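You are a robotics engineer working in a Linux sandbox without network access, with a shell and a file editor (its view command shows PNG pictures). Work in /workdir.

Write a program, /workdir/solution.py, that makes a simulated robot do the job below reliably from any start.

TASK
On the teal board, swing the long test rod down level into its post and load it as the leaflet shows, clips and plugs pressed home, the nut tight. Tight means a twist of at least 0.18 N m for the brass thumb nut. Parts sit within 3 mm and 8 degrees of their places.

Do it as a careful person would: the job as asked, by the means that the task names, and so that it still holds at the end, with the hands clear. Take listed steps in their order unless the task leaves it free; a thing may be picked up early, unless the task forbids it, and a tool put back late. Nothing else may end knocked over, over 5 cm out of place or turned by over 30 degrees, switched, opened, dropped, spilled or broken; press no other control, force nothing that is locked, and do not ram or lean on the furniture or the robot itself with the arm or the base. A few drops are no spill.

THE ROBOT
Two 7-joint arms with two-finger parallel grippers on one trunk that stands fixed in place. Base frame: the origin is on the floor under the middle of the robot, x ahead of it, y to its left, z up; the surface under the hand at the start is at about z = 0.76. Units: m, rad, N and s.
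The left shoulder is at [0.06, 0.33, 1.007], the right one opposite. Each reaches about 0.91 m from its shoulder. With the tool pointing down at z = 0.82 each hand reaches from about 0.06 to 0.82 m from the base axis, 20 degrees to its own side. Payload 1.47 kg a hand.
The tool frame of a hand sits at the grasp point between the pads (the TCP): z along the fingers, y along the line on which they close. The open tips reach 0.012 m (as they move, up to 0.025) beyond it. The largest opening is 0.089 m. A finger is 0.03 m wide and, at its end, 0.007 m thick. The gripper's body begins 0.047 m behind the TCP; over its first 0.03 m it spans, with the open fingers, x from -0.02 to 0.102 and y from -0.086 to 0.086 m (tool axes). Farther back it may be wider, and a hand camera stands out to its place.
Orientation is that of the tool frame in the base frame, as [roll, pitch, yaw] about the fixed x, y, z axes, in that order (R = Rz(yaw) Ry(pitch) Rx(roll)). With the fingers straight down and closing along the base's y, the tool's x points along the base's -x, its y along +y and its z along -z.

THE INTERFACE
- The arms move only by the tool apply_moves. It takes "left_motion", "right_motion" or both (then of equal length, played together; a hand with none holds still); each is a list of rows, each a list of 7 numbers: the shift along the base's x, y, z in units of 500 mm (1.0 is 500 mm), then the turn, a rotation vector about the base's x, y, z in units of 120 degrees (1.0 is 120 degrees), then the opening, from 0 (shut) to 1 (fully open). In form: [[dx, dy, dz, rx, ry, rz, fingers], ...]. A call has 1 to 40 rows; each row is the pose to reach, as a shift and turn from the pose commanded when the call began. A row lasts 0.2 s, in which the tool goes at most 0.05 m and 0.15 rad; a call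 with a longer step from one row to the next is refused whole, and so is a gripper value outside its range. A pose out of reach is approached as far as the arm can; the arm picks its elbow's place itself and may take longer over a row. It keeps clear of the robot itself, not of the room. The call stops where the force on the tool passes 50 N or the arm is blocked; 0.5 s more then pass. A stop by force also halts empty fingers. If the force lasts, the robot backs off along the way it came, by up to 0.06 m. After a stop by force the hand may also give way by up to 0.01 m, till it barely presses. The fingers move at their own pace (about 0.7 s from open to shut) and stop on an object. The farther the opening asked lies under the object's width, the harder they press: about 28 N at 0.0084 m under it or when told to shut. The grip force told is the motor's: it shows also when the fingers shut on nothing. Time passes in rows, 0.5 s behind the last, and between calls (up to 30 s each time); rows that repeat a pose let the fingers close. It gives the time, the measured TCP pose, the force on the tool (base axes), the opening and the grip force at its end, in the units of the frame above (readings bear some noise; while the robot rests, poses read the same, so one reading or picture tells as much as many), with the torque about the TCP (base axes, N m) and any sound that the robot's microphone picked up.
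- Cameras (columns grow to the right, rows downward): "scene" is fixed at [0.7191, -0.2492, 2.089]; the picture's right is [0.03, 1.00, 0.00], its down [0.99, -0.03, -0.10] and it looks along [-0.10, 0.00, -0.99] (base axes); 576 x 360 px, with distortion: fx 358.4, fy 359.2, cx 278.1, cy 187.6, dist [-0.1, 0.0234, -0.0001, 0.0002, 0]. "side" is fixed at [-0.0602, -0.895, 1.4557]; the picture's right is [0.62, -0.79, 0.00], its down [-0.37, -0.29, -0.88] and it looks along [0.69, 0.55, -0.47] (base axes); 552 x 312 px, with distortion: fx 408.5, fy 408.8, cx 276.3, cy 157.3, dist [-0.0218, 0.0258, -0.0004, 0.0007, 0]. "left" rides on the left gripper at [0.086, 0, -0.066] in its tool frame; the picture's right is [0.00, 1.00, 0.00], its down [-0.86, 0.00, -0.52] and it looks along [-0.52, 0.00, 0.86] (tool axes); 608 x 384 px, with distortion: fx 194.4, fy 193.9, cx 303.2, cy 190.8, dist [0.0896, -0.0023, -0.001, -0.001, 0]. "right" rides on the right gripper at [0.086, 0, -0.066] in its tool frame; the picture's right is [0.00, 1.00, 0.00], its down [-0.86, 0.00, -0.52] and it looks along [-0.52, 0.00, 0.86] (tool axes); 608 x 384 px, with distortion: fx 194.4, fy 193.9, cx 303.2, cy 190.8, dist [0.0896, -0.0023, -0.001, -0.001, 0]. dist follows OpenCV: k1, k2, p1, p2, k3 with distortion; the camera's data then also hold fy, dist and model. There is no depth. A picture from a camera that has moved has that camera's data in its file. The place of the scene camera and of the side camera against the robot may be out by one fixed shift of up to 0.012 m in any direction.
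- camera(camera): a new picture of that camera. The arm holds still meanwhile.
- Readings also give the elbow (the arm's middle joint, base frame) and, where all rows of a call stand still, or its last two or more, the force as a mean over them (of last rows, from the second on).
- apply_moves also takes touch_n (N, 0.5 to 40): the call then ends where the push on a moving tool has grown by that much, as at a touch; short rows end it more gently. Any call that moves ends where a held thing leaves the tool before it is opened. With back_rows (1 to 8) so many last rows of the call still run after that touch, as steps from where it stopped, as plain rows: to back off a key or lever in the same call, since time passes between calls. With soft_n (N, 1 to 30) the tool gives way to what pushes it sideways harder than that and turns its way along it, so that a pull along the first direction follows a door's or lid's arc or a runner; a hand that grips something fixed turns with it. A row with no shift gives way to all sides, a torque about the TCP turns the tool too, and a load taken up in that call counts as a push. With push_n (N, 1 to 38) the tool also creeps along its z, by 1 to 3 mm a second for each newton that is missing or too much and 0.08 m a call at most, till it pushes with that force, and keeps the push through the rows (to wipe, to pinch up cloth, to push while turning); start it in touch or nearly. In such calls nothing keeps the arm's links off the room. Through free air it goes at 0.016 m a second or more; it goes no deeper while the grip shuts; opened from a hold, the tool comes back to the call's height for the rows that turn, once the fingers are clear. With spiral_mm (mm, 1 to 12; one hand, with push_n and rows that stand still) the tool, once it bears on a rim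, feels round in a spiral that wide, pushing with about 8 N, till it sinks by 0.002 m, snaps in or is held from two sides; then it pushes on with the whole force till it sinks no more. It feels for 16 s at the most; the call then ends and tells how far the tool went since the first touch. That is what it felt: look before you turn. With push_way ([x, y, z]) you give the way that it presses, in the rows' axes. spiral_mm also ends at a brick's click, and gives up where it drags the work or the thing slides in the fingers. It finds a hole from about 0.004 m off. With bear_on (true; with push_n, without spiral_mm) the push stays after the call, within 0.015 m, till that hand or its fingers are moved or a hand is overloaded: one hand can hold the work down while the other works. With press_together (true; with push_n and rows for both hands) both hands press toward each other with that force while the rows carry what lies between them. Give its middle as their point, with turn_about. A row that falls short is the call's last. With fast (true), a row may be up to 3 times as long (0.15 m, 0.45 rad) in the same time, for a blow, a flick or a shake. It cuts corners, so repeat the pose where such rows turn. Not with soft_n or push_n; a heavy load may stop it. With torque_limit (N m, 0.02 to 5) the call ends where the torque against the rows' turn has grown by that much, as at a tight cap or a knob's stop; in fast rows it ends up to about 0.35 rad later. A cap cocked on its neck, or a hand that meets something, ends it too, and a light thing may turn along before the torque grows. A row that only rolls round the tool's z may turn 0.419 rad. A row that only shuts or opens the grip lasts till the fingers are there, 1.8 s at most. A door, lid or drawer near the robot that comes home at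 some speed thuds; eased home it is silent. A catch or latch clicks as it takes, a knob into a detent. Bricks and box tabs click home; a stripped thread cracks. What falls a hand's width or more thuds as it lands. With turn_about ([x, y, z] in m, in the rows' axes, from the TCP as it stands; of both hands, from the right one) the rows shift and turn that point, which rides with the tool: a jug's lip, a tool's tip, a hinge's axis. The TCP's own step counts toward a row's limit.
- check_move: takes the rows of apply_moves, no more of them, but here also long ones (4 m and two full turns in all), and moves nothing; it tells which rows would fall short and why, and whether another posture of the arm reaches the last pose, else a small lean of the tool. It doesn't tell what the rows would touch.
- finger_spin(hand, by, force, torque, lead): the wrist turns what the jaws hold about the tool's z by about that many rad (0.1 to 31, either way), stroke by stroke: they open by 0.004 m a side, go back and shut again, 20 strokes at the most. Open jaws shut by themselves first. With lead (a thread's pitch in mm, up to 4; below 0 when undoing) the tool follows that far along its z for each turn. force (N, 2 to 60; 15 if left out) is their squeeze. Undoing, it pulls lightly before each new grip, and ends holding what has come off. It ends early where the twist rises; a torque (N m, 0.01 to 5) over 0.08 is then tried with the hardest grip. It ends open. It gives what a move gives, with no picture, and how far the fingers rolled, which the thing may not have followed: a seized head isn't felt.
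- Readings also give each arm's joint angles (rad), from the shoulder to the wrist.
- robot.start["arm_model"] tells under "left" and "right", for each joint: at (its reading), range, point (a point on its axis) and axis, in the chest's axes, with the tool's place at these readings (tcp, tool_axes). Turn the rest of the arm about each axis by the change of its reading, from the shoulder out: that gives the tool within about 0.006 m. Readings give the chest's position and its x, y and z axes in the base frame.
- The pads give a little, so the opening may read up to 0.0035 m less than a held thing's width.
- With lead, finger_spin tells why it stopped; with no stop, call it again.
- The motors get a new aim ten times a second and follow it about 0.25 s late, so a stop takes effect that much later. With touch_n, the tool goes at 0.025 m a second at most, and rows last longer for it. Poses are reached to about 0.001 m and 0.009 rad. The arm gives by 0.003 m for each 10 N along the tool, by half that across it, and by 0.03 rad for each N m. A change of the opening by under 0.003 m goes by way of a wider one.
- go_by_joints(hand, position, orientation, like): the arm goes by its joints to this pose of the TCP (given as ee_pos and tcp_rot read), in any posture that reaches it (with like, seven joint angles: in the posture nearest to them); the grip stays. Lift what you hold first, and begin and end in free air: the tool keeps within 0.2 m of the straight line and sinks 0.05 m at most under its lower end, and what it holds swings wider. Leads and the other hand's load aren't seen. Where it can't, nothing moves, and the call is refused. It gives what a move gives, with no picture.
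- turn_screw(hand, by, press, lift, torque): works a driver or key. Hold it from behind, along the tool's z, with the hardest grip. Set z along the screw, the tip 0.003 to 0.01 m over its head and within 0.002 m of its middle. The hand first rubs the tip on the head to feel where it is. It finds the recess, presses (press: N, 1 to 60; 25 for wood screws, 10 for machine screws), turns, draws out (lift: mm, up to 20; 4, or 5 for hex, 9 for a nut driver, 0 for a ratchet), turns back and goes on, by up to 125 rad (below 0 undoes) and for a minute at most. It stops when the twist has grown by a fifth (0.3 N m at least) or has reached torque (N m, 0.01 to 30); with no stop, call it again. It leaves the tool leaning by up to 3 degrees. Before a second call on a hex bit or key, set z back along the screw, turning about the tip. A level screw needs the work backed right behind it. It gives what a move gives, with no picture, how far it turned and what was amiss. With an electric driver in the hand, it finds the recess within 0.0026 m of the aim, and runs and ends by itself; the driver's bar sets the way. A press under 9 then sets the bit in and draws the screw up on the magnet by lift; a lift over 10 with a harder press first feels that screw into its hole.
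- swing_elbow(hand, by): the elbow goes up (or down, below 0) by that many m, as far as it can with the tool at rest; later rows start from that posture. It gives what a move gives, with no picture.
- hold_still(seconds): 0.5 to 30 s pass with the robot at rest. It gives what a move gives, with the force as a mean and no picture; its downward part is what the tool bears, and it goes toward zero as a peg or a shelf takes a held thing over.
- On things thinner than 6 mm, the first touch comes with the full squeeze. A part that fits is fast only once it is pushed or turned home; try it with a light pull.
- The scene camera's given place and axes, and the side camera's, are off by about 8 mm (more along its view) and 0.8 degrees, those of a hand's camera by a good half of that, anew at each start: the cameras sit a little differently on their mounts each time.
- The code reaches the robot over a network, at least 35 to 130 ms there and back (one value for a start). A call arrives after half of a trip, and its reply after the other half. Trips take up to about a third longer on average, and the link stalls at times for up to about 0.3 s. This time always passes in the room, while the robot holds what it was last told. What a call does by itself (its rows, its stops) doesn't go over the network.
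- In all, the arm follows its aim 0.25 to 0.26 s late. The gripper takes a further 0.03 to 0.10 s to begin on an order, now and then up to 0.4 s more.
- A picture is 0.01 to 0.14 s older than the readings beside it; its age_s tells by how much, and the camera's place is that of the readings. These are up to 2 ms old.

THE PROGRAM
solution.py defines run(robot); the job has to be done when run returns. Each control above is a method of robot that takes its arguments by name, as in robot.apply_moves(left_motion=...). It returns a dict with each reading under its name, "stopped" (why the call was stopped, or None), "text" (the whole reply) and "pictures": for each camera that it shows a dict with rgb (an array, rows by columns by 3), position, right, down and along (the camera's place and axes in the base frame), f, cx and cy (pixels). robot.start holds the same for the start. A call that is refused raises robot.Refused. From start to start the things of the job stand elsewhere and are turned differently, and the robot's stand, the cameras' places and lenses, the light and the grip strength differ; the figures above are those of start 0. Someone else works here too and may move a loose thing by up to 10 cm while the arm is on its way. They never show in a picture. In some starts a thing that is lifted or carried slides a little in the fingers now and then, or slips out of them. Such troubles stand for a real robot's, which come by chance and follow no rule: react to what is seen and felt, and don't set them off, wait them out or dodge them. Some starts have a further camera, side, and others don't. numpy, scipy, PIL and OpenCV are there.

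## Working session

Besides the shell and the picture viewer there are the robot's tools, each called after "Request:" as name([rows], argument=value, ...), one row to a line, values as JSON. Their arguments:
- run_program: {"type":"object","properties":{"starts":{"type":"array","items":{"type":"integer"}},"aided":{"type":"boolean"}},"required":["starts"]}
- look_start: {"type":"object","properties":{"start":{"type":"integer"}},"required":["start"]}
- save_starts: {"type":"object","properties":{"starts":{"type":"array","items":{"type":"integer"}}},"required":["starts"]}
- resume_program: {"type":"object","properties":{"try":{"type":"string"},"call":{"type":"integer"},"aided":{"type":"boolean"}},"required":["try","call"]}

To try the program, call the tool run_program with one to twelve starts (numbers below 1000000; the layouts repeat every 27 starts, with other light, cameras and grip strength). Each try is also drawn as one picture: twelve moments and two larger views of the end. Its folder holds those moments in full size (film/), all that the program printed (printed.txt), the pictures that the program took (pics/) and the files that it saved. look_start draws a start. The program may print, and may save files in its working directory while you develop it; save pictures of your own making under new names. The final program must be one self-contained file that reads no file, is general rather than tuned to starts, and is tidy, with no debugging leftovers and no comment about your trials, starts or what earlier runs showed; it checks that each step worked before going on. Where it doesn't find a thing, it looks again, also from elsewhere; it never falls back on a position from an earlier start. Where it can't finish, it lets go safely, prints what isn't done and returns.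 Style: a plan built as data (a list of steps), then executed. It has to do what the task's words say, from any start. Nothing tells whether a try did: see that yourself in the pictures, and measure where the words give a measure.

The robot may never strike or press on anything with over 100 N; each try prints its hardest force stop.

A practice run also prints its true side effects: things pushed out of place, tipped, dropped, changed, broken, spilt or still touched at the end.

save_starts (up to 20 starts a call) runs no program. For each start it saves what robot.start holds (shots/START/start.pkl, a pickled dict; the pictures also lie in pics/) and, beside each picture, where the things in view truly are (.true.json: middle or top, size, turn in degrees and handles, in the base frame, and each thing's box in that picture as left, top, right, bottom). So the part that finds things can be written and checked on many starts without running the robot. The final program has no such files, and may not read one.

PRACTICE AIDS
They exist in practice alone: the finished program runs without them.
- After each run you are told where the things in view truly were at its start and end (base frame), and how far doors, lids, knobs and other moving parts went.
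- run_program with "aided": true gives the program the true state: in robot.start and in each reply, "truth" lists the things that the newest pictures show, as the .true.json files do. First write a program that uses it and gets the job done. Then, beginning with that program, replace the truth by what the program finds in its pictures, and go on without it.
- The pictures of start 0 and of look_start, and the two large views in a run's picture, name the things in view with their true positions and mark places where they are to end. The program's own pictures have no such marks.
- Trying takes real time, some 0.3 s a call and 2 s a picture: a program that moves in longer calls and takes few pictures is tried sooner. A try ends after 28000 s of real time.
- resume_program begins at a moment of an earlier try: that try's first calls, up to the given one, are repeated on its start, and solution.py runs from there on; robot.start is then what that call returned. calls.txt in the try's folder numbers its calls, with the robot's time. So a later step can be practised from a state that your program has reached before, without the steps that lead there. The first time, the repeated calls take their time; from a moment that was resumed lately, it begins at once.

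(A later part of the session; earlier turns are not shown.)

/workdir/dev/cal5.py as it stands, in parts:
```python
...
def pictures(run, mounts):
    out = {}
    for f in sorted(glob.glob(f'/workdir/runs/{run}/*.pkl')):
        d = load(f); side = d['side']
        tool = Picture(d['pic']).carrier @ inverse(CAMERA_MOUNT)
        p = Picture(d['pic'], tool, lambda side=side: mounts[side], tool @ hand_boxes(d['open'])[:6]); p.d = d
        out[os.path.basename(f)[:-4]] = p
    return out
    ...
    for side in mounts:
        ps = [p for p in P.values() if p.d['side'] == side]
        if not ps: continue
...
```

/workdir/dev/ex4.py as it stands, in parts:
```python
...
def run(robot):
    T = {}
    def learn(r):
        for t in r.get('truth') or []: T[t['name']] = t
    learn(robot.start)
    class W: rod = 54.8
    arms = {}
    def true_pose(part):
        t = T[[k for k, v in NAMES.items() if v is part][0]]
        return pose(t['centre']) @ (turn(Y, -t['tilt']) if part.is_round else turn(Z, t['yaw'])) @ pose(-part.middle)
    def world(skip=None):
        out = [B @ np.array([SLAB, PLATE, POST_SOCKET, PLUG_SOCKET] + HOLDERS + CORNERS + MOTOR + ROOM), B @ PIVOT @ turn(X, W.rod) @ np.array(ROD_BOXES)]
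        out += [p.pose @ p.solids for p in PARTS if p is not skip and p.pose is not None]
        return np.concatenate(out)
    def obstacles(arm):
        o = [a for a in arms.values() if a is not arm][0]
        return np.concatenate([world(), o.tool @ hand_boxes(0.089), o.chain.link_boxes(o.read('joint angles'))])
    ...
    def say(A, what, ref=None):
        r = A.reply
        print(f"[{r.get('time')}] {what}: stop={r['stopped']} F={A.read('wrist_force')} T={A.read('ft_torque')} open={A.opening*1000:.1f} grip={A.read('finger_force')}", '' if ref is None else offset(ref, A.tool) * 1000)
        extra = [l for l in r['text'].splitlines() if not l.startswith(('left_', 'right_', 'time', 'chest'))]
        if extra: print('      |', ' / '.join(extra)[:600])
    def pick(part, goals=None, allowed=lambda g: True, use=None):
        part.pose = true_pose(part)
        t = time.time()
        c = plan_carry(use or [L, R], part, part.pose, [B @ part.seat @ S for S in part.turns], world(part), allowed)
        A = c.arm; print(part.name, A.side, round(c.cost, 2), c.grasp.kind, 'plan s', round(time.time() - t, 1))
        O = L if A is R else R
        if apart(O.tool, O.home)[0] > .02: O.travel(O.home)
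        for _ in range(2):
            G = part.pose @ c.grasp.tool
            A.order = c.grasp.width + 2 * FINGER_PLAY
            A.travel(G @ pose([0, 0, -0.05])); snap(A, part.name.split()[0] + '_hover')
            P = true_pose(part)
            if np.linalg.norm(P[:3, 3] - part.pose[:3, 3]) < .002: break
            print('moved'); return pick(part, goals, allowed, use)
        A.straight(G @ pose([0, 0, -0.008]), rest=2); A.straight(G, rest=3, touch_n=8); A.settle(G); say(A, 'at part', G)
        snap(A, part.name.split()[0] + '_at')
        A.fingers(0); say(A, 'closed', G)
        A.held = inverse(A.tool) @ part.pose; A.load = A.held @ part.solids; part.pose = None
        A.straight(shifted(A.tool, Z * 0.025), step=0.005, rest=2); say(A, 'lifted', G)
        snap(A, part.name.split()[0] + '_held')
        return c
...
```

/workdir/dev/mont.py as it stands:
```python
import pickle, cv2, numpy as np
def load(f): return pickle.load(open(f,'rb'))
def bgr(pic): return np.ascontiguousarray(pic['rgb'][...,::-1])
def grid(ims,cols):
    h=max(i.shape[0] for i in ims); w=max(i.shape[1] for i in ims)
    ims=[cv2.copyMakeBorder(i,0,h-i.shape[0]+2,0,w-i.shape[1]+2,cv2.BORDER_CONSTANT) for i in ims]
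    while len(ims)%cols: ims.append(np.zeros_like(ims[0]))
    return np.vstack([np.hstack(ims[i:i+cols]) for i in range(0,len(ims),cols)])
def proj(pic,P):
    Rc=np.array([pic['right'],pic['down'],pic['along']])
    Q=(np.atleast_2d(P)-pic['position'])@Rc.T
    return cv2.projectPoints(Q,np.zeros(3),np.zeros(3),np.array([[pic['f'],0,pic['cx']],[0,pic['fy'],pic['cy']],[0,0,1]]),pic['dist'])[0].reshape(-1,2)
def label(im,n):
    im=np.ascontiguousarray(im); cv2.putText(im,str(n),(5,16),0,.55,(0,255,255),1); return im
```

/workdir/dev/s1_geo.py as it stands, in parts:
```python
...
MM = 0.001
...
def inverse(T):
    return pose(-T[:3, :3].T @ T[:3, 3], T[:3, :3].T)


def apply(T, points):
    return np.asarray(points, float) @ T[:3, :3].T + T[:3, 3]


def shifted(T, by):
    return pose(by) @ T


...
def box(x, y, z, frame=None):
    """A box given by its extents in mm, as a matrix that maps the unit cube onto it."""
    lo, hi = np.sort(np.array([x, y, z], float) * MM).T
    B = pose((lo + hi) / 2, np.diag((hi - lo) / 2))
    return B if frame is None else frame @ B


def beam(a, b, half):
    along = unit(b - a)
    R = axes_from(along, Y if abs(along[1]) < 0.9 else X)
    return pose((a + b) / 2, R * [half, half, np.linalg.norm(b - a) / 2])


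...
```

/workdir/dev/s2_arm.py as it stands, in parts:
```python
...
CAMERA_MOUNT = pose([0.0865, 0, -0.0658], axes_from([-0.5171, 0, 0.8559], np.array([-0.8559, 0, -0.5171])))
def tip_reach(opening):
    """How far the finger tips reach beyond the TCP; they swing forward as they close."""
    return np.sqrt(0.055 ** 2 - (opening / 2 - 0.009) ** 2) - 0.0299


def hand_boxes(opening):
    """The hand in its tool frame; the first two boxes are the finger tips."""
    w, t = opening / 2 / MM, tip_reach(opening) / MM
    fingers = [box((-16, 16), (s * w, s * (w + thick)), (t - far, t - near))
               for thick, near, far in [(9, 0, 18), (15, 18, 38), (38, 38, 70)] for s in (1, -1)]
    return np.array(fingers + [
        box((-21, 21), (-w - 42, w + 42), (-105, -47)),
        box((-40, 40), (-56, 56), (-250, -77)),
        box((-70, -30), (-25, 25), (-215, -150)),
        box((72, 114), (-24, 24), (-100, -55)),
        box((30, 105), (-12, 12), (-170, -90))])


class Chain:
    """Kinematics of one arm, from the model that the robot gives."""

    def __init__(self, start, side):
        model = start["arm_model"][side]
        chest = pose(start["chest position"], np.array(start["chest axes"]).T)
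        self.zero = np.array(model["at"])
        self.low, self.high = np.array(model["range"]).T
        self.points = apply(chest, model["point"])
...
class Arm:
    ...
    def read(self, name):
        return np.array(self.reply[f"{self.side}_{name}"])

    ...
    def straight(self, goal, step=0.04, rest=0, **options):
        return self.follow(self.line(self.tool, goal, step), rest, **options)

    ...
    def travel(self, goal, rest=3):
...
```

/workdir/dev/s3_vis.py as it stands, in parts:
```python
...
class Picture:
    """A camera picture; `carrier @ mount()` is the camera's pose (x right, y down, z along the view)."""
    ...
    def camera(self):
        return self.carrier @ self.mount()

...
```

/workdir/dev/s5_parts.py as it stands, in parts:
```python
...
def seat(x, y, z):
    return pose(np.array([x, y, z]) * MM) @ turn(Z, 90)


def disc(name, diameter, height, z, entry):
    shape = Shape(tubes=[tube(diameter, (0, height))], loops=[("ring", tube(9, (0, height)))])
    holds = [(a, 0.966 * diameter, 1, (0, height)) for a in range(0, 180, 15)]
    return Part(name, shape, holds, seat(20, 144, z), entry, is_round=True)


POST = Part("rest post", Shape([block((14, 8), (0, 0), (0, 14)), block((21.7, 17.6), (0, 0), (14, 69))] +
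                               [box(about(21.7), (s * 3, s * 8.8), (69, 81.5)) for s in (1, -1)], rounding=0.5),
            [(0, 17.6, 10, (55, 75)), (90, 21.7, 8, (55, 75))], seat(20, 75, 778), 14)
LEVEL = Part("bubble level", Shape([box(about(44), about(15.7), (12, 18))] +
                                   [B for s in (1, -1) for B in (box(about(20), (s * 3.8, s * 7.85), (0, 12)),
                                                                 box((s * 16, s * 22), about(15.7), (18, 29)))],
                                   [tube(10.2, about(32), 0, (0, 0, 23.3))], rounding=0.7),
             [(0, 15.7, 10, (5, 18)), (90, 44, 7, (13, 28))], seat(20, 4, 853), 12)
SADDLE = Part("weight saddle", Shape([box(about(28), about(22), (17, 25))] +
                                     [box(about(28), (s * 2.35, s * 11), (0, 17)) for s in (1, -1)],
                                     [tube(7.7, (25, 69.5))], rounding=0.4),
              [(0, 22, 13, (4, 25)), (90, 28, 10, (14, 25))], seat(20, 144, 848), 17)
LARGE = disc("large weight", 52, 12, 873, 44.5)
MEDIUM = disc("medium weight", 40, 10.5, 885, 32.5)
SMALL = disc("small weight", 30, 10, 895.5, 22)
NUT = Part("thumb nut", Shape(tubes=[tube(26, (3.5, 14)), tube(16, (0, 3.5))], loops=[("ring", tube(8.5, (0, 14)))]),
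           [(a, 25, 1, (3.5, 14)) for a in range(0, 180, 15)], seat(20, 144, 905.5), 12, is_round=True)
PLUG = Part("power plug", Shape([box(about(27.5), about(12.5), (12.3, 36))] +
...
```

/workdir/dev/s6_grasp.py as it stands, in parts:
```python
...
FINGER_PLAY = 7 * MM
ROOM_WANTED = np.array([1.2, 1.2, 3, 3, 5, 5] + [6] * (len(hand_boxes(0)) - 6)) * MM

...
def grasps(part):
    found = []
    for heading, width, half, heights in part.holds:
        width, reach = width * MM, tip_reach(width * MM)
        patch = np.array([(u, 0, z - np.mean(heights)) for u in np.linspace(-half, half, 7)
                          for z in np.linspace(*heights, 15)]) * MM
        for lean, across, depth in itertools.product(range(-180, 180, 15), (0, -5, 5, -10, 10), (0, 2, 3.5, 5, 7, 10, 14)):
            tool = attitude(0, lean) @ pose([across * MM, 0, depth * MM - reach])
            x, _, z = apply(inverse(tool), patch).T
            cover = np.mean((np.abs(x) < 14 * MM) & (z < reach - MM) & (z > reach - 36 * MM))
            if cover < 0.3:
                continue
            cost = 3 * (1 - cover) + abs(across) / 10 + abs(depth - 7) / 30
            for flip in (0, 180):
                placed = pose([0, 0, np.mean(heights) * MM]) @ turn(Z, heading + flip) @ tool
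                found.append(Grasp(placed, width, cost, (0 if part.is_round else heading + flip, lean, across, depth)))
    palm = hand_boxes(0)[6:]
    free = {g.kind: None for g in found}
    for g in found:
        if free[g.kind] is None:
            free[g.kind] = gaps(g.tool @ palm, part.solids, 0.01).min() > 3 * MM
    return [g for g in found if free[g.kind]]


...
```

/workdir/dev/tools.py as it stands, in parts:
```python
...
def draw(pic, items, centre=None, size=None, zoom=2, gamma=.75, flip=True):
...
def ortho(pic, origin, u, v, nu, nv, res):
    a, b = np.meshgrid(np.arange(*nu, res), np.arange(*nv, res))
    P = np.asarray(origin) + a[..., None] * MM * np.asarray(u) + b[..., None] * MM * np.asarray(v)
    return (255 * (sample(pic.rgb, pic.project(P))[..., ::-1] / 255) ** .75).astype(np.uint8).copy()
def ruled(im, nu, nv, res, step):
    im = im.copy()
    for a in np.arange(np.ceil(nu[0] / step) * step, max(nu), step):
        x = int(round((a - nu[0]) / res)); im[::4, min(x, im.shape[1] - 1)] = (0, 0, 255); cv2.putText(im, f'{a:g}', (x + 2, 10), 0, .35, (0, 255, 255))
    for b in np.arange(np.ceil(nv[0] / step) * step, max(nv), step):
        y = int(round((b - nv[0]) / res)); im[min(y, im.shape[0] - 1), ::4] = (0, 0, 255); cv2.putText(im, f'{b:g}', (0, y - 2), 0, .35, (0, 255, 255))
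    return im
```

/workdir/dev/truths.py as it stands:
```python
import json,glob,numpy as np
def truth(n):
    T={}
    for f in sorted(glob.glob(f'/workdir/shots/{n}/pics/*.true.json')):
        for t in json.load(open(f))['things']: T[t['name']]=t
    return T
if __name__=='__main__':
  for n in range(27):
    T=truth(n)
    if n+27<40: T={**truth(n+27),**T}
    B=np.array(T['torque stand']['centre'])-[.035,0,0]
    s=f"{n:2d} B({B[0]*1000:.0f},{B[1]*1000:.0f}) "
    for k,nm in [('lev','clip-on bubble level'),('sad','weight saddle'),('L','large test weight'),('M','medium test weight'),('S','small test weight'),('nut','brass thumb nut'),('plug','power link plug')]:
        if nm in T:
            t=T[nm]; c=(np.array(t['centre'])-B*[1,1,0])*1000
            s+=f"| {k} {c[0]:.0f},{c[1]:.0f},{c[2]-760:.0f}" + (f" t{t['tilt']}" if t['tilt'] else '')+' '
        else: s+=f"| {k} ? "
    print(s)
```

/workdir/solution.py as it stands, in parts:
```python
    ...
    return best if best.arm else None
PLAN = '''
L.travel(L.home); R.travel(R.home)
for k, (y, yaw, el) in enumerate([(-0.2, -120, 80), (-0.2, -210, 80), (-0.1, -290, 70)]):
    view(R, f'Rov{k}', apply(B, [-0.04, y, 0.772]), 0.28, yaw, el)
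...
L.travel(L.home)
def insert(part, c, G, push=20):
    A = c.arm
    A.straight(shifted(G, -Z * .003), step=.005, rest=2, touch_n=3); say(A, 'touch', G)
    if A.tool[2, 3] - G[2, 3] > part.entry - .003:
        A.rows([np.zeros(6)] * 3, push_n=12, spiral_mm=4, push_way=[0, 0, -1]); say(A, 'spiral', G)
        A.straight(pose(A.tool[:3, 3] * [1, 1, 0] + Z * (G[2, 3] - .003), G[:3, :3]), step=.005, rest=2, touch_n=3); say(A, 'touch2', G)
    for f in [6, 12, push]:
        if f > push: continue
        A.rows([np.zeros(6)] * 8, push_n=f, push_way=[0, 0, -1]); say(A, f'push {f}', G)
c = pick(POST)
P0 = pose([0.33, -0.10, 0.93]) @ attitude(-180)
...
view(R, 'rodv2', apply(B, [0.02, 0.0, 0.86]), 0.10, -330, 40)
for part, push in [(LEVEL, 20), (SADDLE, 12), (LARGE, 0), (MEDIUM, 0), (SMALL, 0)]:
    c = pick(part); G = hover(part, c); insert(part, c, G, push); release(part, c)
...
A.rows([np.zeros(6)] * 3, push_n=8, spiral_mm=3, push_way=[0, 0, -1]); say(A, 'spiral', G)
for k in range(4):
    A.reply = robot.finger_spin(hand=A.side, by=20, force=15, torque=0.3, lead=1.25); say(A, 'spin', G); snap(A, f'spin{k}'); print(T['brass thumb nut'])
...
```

View /workdir/runs/006_start12/film.png

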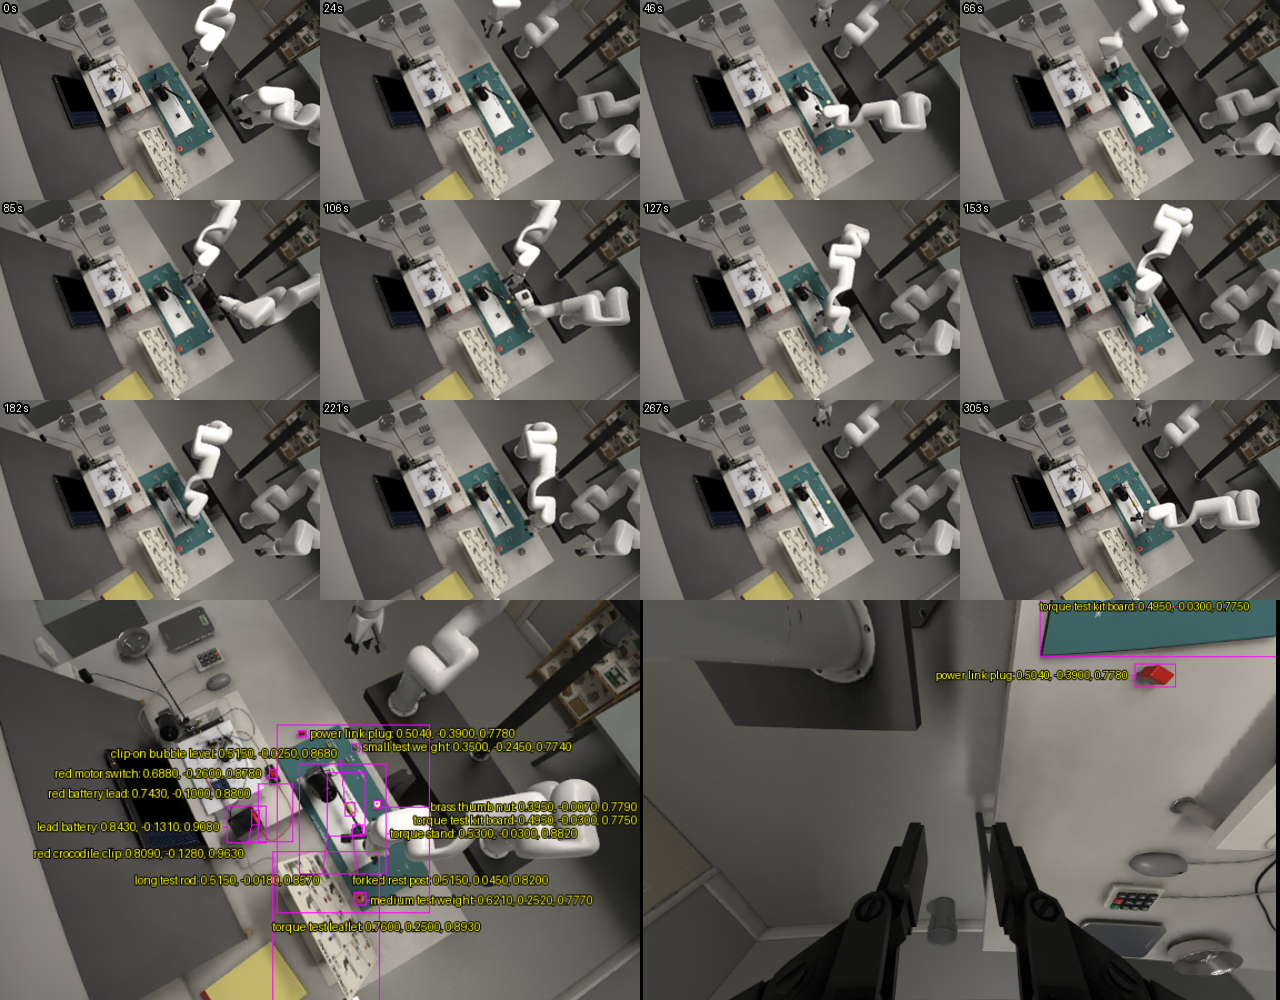

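```bash
cd /workdir/dev && grep -n "snap\|moved" ../runs/006_start12/printed.txt | cut -c1-80; grep -n -A12 'large weight left' ../runs/006_start39/printed.txt | grep -v '|' | cut -c1-200; cat > m1.py <<'EOF'
from tools import *
import sys
run=sys.argv[1]; ims=[]
for n in sys.argv[3:]:
    d=load(f'/workdir/runs/{run}/{n}.pkl'); p=Picture(d['pic'])
    ims.append(label(draw(p,[],zoom=1),n))
cv2.imwrite('/workdir/view/a.png',grid(ims,int(sys.argv[2])))
EOF
python3 m1.py 006_start39 3 large_hover large_at large_held hand0 hand1 hand2 tenon0 tenon1 psock0; python3 -c "
import pickle
for n in ['large_hover','large_at','large_held']:
    d=pickle.load(open(f'/workdir/runs/006_start39/{n}.pkl','rb')); print([t['centre'] for t in d['truth'] if 'large' in t['name']])"
```

```text
11:      | right joints allow a turn about the tool's z of: [4.014, -2.618] / he
46:      | right joints allow a turn about the tool's z of: [3.142, -3.84] / hea
66:      | right joints allow a turn about the tool's z of: [4.189, -2.443] / he
84:large weight left 1.58 (0, 0, 0, 3.5) plan s 1.8
85-[285.8] at part: stop=None F=[ 0.4 -1.   2.5] T=[-0.01 -0.09  0.01] open=65.4 grip=0.2 [-1.7   0.   -1.09  2.67  3.38  1.61]
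87-[291.9] closed: stop=None F=[-1.8 -1.3  5.8] T=[-0.1  -0.01 -0.04] open=22.0 grip=17.2 [-2.2   0.    0.11 -1.82 11.17 -1.37]
89-[294.0] lifted: stop=None F=[ 1.3 -0.8  0.1] T=[ 0.01 -0.01  0.01] open=0.0 grip=18.4 [-1.6   0.4  23.11  1.77 10.94 -0.37]
91-[304.8] hover: stop=None F=[-0.7  0.7 -0.3] T=[0.   0.01 0.  ] open=0.0 grip=18.1 [ 0.19 -0.1  52.3   2.01  3.46 -2.01]
93-[306.2] touch: stop=stopped in row 4 (left hand): the force on the tool changed by as much as was asked; the commanded pose now lies on the row's line, as far along as the tool got F=[0.2 0.4 1.4] 
95-[323.3] spiral: stop=None F=[1.1 0.3 8.6] T=[ 0.01 -0.02  0.  ] open=0.0 grip=18.6 [-0.91 -0.4  44.6  -2.27 -7.93  2.01]
[[0.493, 0.345, 0.766]]
[[0.531, 0.341, 0.766]]
[[0.522, 0.334, 0.766]]
```

View /workdir/view/a.png

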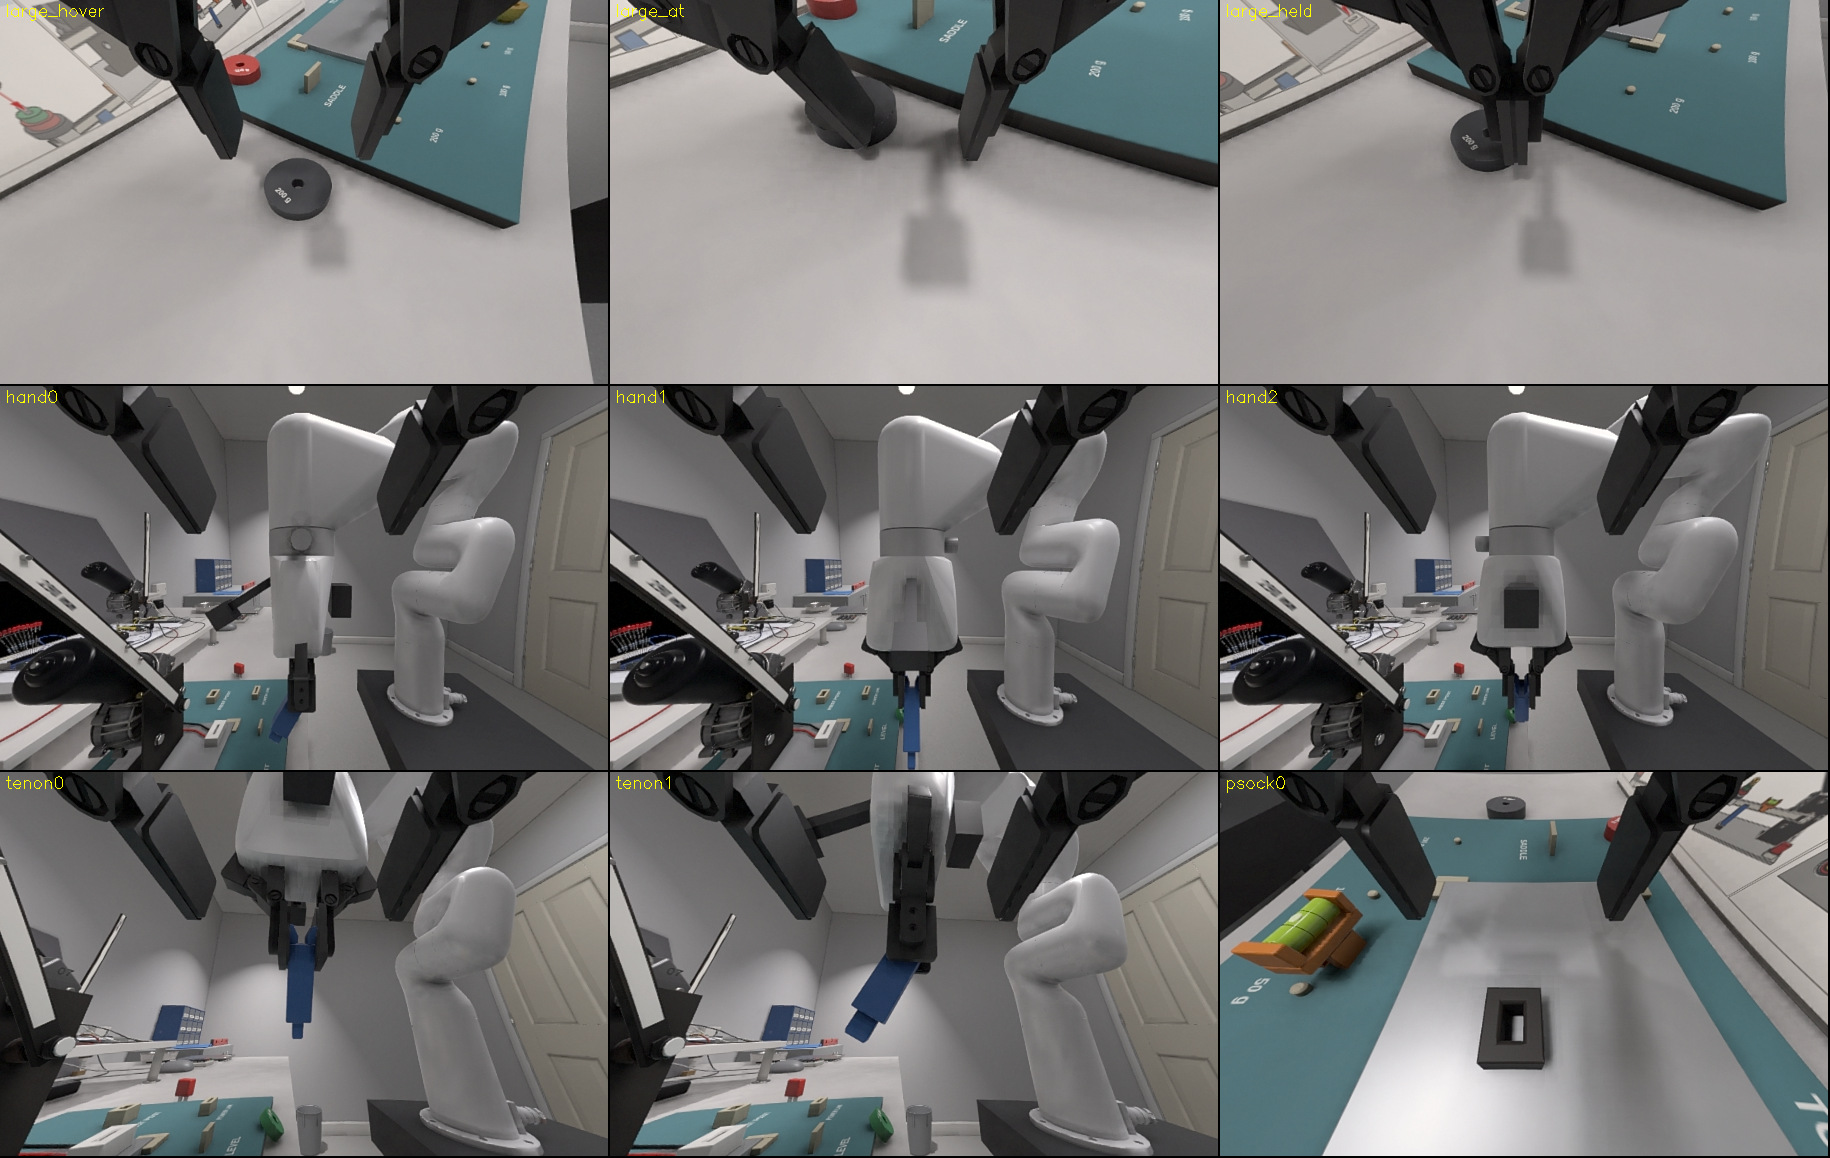

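```bash
cd /workdir/dev
sed -i "s/ps = \[p for p in P.values() if p.d\['side'\] == side\]/ps = [p for n, p in P.items() if p.d['side'] == side and 'ov' in n[:3]]/" cal5.py; python3 cal5.py 006_start39 | tail -4; python3 cal5.py 006_start12 | tail -4
cat > m2.py <<'EOF'
from cal5 import *
run='006_start39'
M=load(f'/workdir/runs/{run}/mounts.pk'); P=pictures(run,M)
ims=[]
for n,u in [('hand0',X),('hand1',Y),('hand2',Y)]:
    p=P[n]; T=p.d['tools']['right']
    nu,nv=(-110,130) if n=='hand0' else (-100,100),(-290,40)
    im=ortho(p,T[:3,3],T[:3,:3]@u,T[:3,2],nu,nv,.35)
    ims.append(label(ruled(im,nu,nv,.35,20),n)); print(apply(inverse(T),p.eye))
cv2.imwrite('/workdir/view/a.png',grid(ims,3))
EOF
python3 m2.py
```

```text
left [-3.   -3.12  3.16  5.73 -2.13 -7.32]
left [-3.06 -3.39  3.86  4.83 -2.17 -7.16]
right [  8.1   -1.18 -12.7   -1.95   0.97  -2.63]
right [  8.16  -1.15 -12.37  -1.81   0.59  -2.96]
left [-3.76  0.82  2.82  5.49  3.9  -6.41]
left [-3.87  0.21  4.68  3.45  3.77 -6.64]
right [-5.46  0.68 -0.21 -1.19  8.59  1.97]
right [-5.3   0.81  0.83 -0.45  8.16  2.1 ]
[-0.00155505 -0.23044302 -0.14298361]
[ 0.23322749 -0.00172104 -0.14420064]
[-0.23167036 -0.00079825 -0.14277729]
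```

View /workdir/view/a.png

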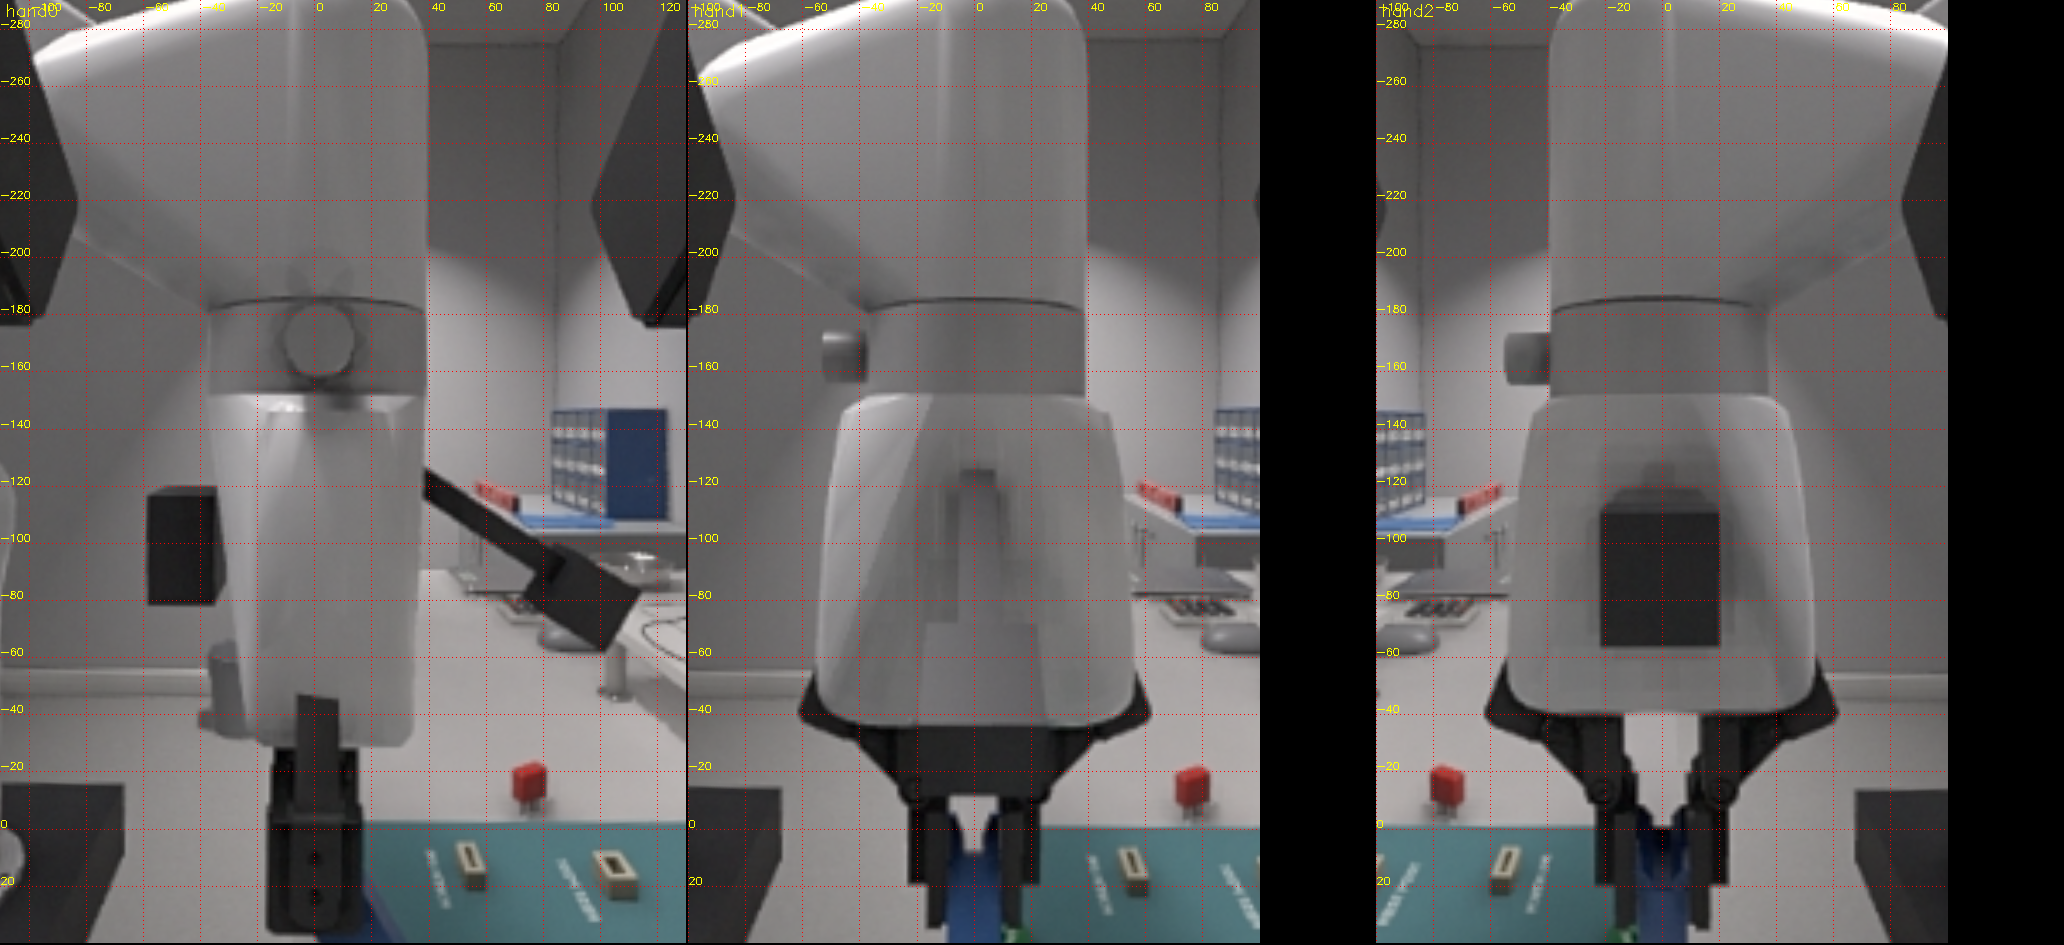

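```bash
cd /workdir/dev && python3 m1.py 006_start12 3 rest_over rest_done rod_hover rod_over bubble_over bubble_done weight_hover weight_over large_over rodv0 rodv1 rodv2
```

```text
(no output)
```

View /workdir/view/a.png

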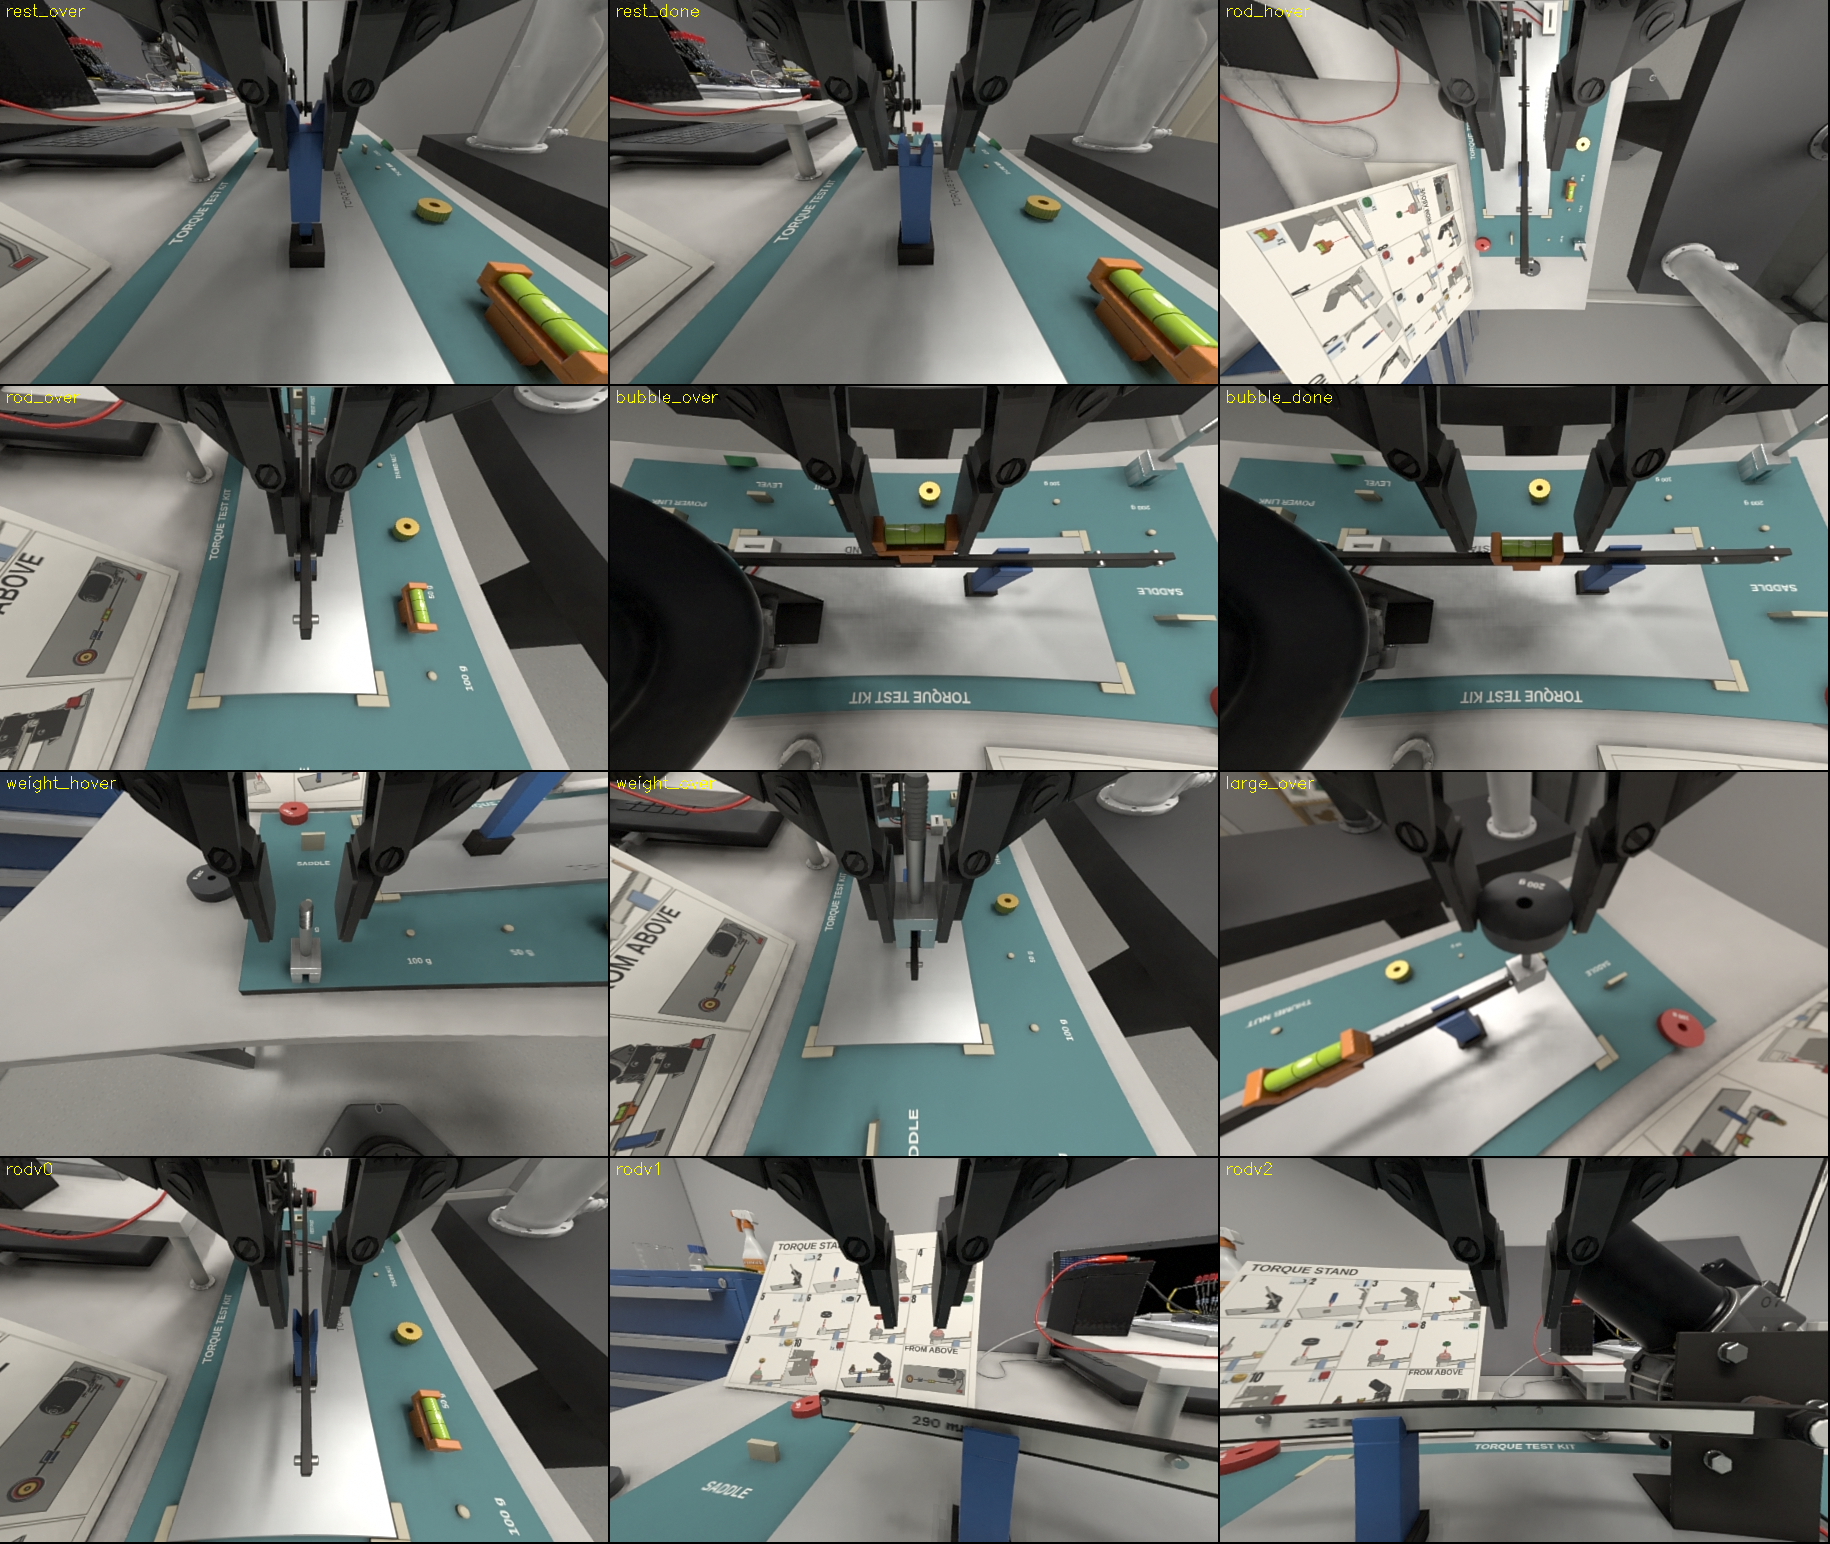

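```bash
cd /workdir && python3 - <<'EOF'
s=open('dev/s2_arm.py').read()
a=s.index("def hand_boxes"); b=s.index("class Chain")
s=s[:a]+'''def hand_boxes(opening):
    """The hand in its tool frame: two finger tips, eight more pieces of the fingers, then body, wrist and camera."""
    w, t = opening / 2 / MM, tip_reach(opening) / MM
    pieces = [(15.5, 0, 7.3, 0, 12), (15.5, 0, 13, 12, 38), (15.5, 0, 18, 38, 50), (15.5, 2, 29, 50, 68),
              (8, 15, 54 - 0.27 * w, 56, 90)]
    fingers = [box((-half, half), (s * (w + inner), s * (w + outer)), (t - far, t - near))
               for half, inner, outer, near, far in pieces for s in (1, -1)]
    return np.array(fingers + [
        box((-22, 30), (-53, 53), (-80, -47)), box((-34, 36), (-53, 53), (-150, -80)),
        box((-38, 38), (-53, 38), (-180, -150)), box((-38, 38), (-38, 38), (-285, -180)),
        box((-56, -28), (-18, 18), (-121, -80)), box((-18, 18), (-13, 13), (-32, -1), CAMERA_MOUNT),
        beam(np.array([0.035, 0, -0.123]), np.array([0.088, 0, -0.089]), 0.006)])


'''+s[b:]
open('dev/s2_arm.py','w').write(s)
s=open('dev/s6_grasp.py').read()
s=s.replace("ROOM_WANTED = np.array([1.2, 1.2, 3, 3, 5, 5] + [6] * (len(hand_boxes(0)) - 6)) * MM","ROOM_WANTED = np.repeat([1.2, 2, 3, 4, 5], [2, 2, 4, 2, 7]) * MM").replace("palm = hand_boxes(0)[6:]","palm = hand_boxes(0)[10:]")
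open('dev/s6_grasp.py','w').write(s)
s=open('dev/s5_parts.py').read()
s=s.replace("seat(20, 75, 778), 14","seat(20, 75, 779), 14").replace("seat(20, 4, 853)","seat(20, 5, 853.3)").replace("seat(20, 144, 848)","seat(20, 145, 849)").replace("seat(20, 144, z)","seat(20, 145, z)")
s=s.replace("12, 873, 44.5","12, 874, 44.5").replace("10.5, 885,","10.5, 886,").replace("10, 895.5,","10, 896.5,").replace("seat(20, 144, 905.5)","seat(20, 145, 906.5)")
open('dev/s5_parts.py','w').write(s)
s=open('dev/ex4.py').read()
s=s.replace("    learn(robot.start)\n","    learn(robot.start)\n    print(list(robot.start))\n    if 'arm_model' not in robot.start: robot.start['arm_model'] = pickle.load(open('/workdir/shots/12/start.pkl', 'rb'))['arm_model']\n    learn(robot.camera(camera='scene'))\n")
s=s.replace("if not l.startswith(('left_', 'right_', 'time', 'chest'))","if not l.startswith(('left_', 'right_', 'time', 'chest', 'left joints', 'right joints'))")
open('dev/ex4.py','w').write(s)
s=open('dev/plan4.txt').read()
a=s.index("def insert"); b=s.index("c = pick(POST)"); c=s.index("for part, push in")
s="PLAN = '''\nW.rod = 0\n"+s[a:b].replace("for f in [6, 12, push]:","for f in [6, 12] if push else []:")+"L.order = .066; L.fingers(.066); L.straight(shifted(L.tool, Z * .03)); R.order = .089\n"+s[c:].replace("(LEVEL, 20), (SADDLE, 12), (LARGE, 0), ","")
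s=s.replace("O.travel(O.home)\nA.straight(G,","O.travel(O.home)\nA.straight(G,").replace("for k in range(4):","for k in range(5):")
open('dev/plan5.txt','w').write(s)
EOF
cat dev/plan5.txt; cat dev/s1_geo.py dev/s2_arm.py dev/s3_vis.py dev/s4_models.py dev/s5_parts.py dev/s6_grasp.py dev/plan5.txt dev/ex4.py > solution.py; tail -4 runs/006_start12/calls.txt
```

```text
PLAN = '''
W.rod = 0
def insert(part, c, G, push=20):
    A = c.arm
    A.straight(shifted(G, -Z * .003), step=.005, rest=2, touch_n=3); say(A, 'touch', G)
    if A.tool[2, 3] - G[2, 3] > part.entry - .003:
        A.rows([np.zeros(6)] * 3, push_n=12, spiral_mm=4, push_way=[0, 0, -1]); say(A, 'spiral', G)
        A.straight(pose(A.tool[:3, 3] * [1, 1, 0] + Z * (G[2, 3] - .003), G[:3, :3]), step=.005, rest=2, touch_n=3); say(A, 'touch2', G)
    for f in [6, 12] if push else []:
        if f > push: continue
        A.rows([np.zeros(6)] * 8, push_n=f, push_way=[0, 0, -1]); say(A, f'push {f}', G)
L.order = .066; L.fingers(.066); L.straight(shifted(L.tool, Z * .03)); R.order = .089
for part, push in [(MEDIUM, 0), (SMALL, 0)]:
    c = pick(part); G = hover(part, c); insert(part, c, G, push); release(part, c)
c = pick(NUT, allowed=lambda g: g.kind[1:3] == (0, 0)); A = c.arm; O = L if A is R else R
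G = hover(NUT, c)
view(O, 'nutv0', apply(B, [0.02, 0.144, 0.915]), 0.13, -330 if O is R else 330, 10)
O.travel(O.home)
A.straight(G, step=.003, rest=2, touch_n=3); say(A, 'touch', G)
A.rows([np.zeros(6)] * 3, push_n=8, spiral_mm=3, push_way=[0, 0, -1]); say(A, 'spiral', G)
for k in range(5):
    A.reply = robot.finger_spin(hand=A.side, by=20, force=15, torque=0.3, lead=1.25); say(A, 'spin', G); snap(A, f'spin{k}'); print(T['brass thumb nut'])
release(NUT, c)
c = pick(PLUG); G = hover(PLUG, c); insert(PLUG, c, G); release(PLUG, c)
L.travel(L.home); R.travel(R.home)
'''
153 292.2 s camera
154 293.5 s apply_moves
155 304.0 s apply_moves
156 304.9 s apply_moves
```

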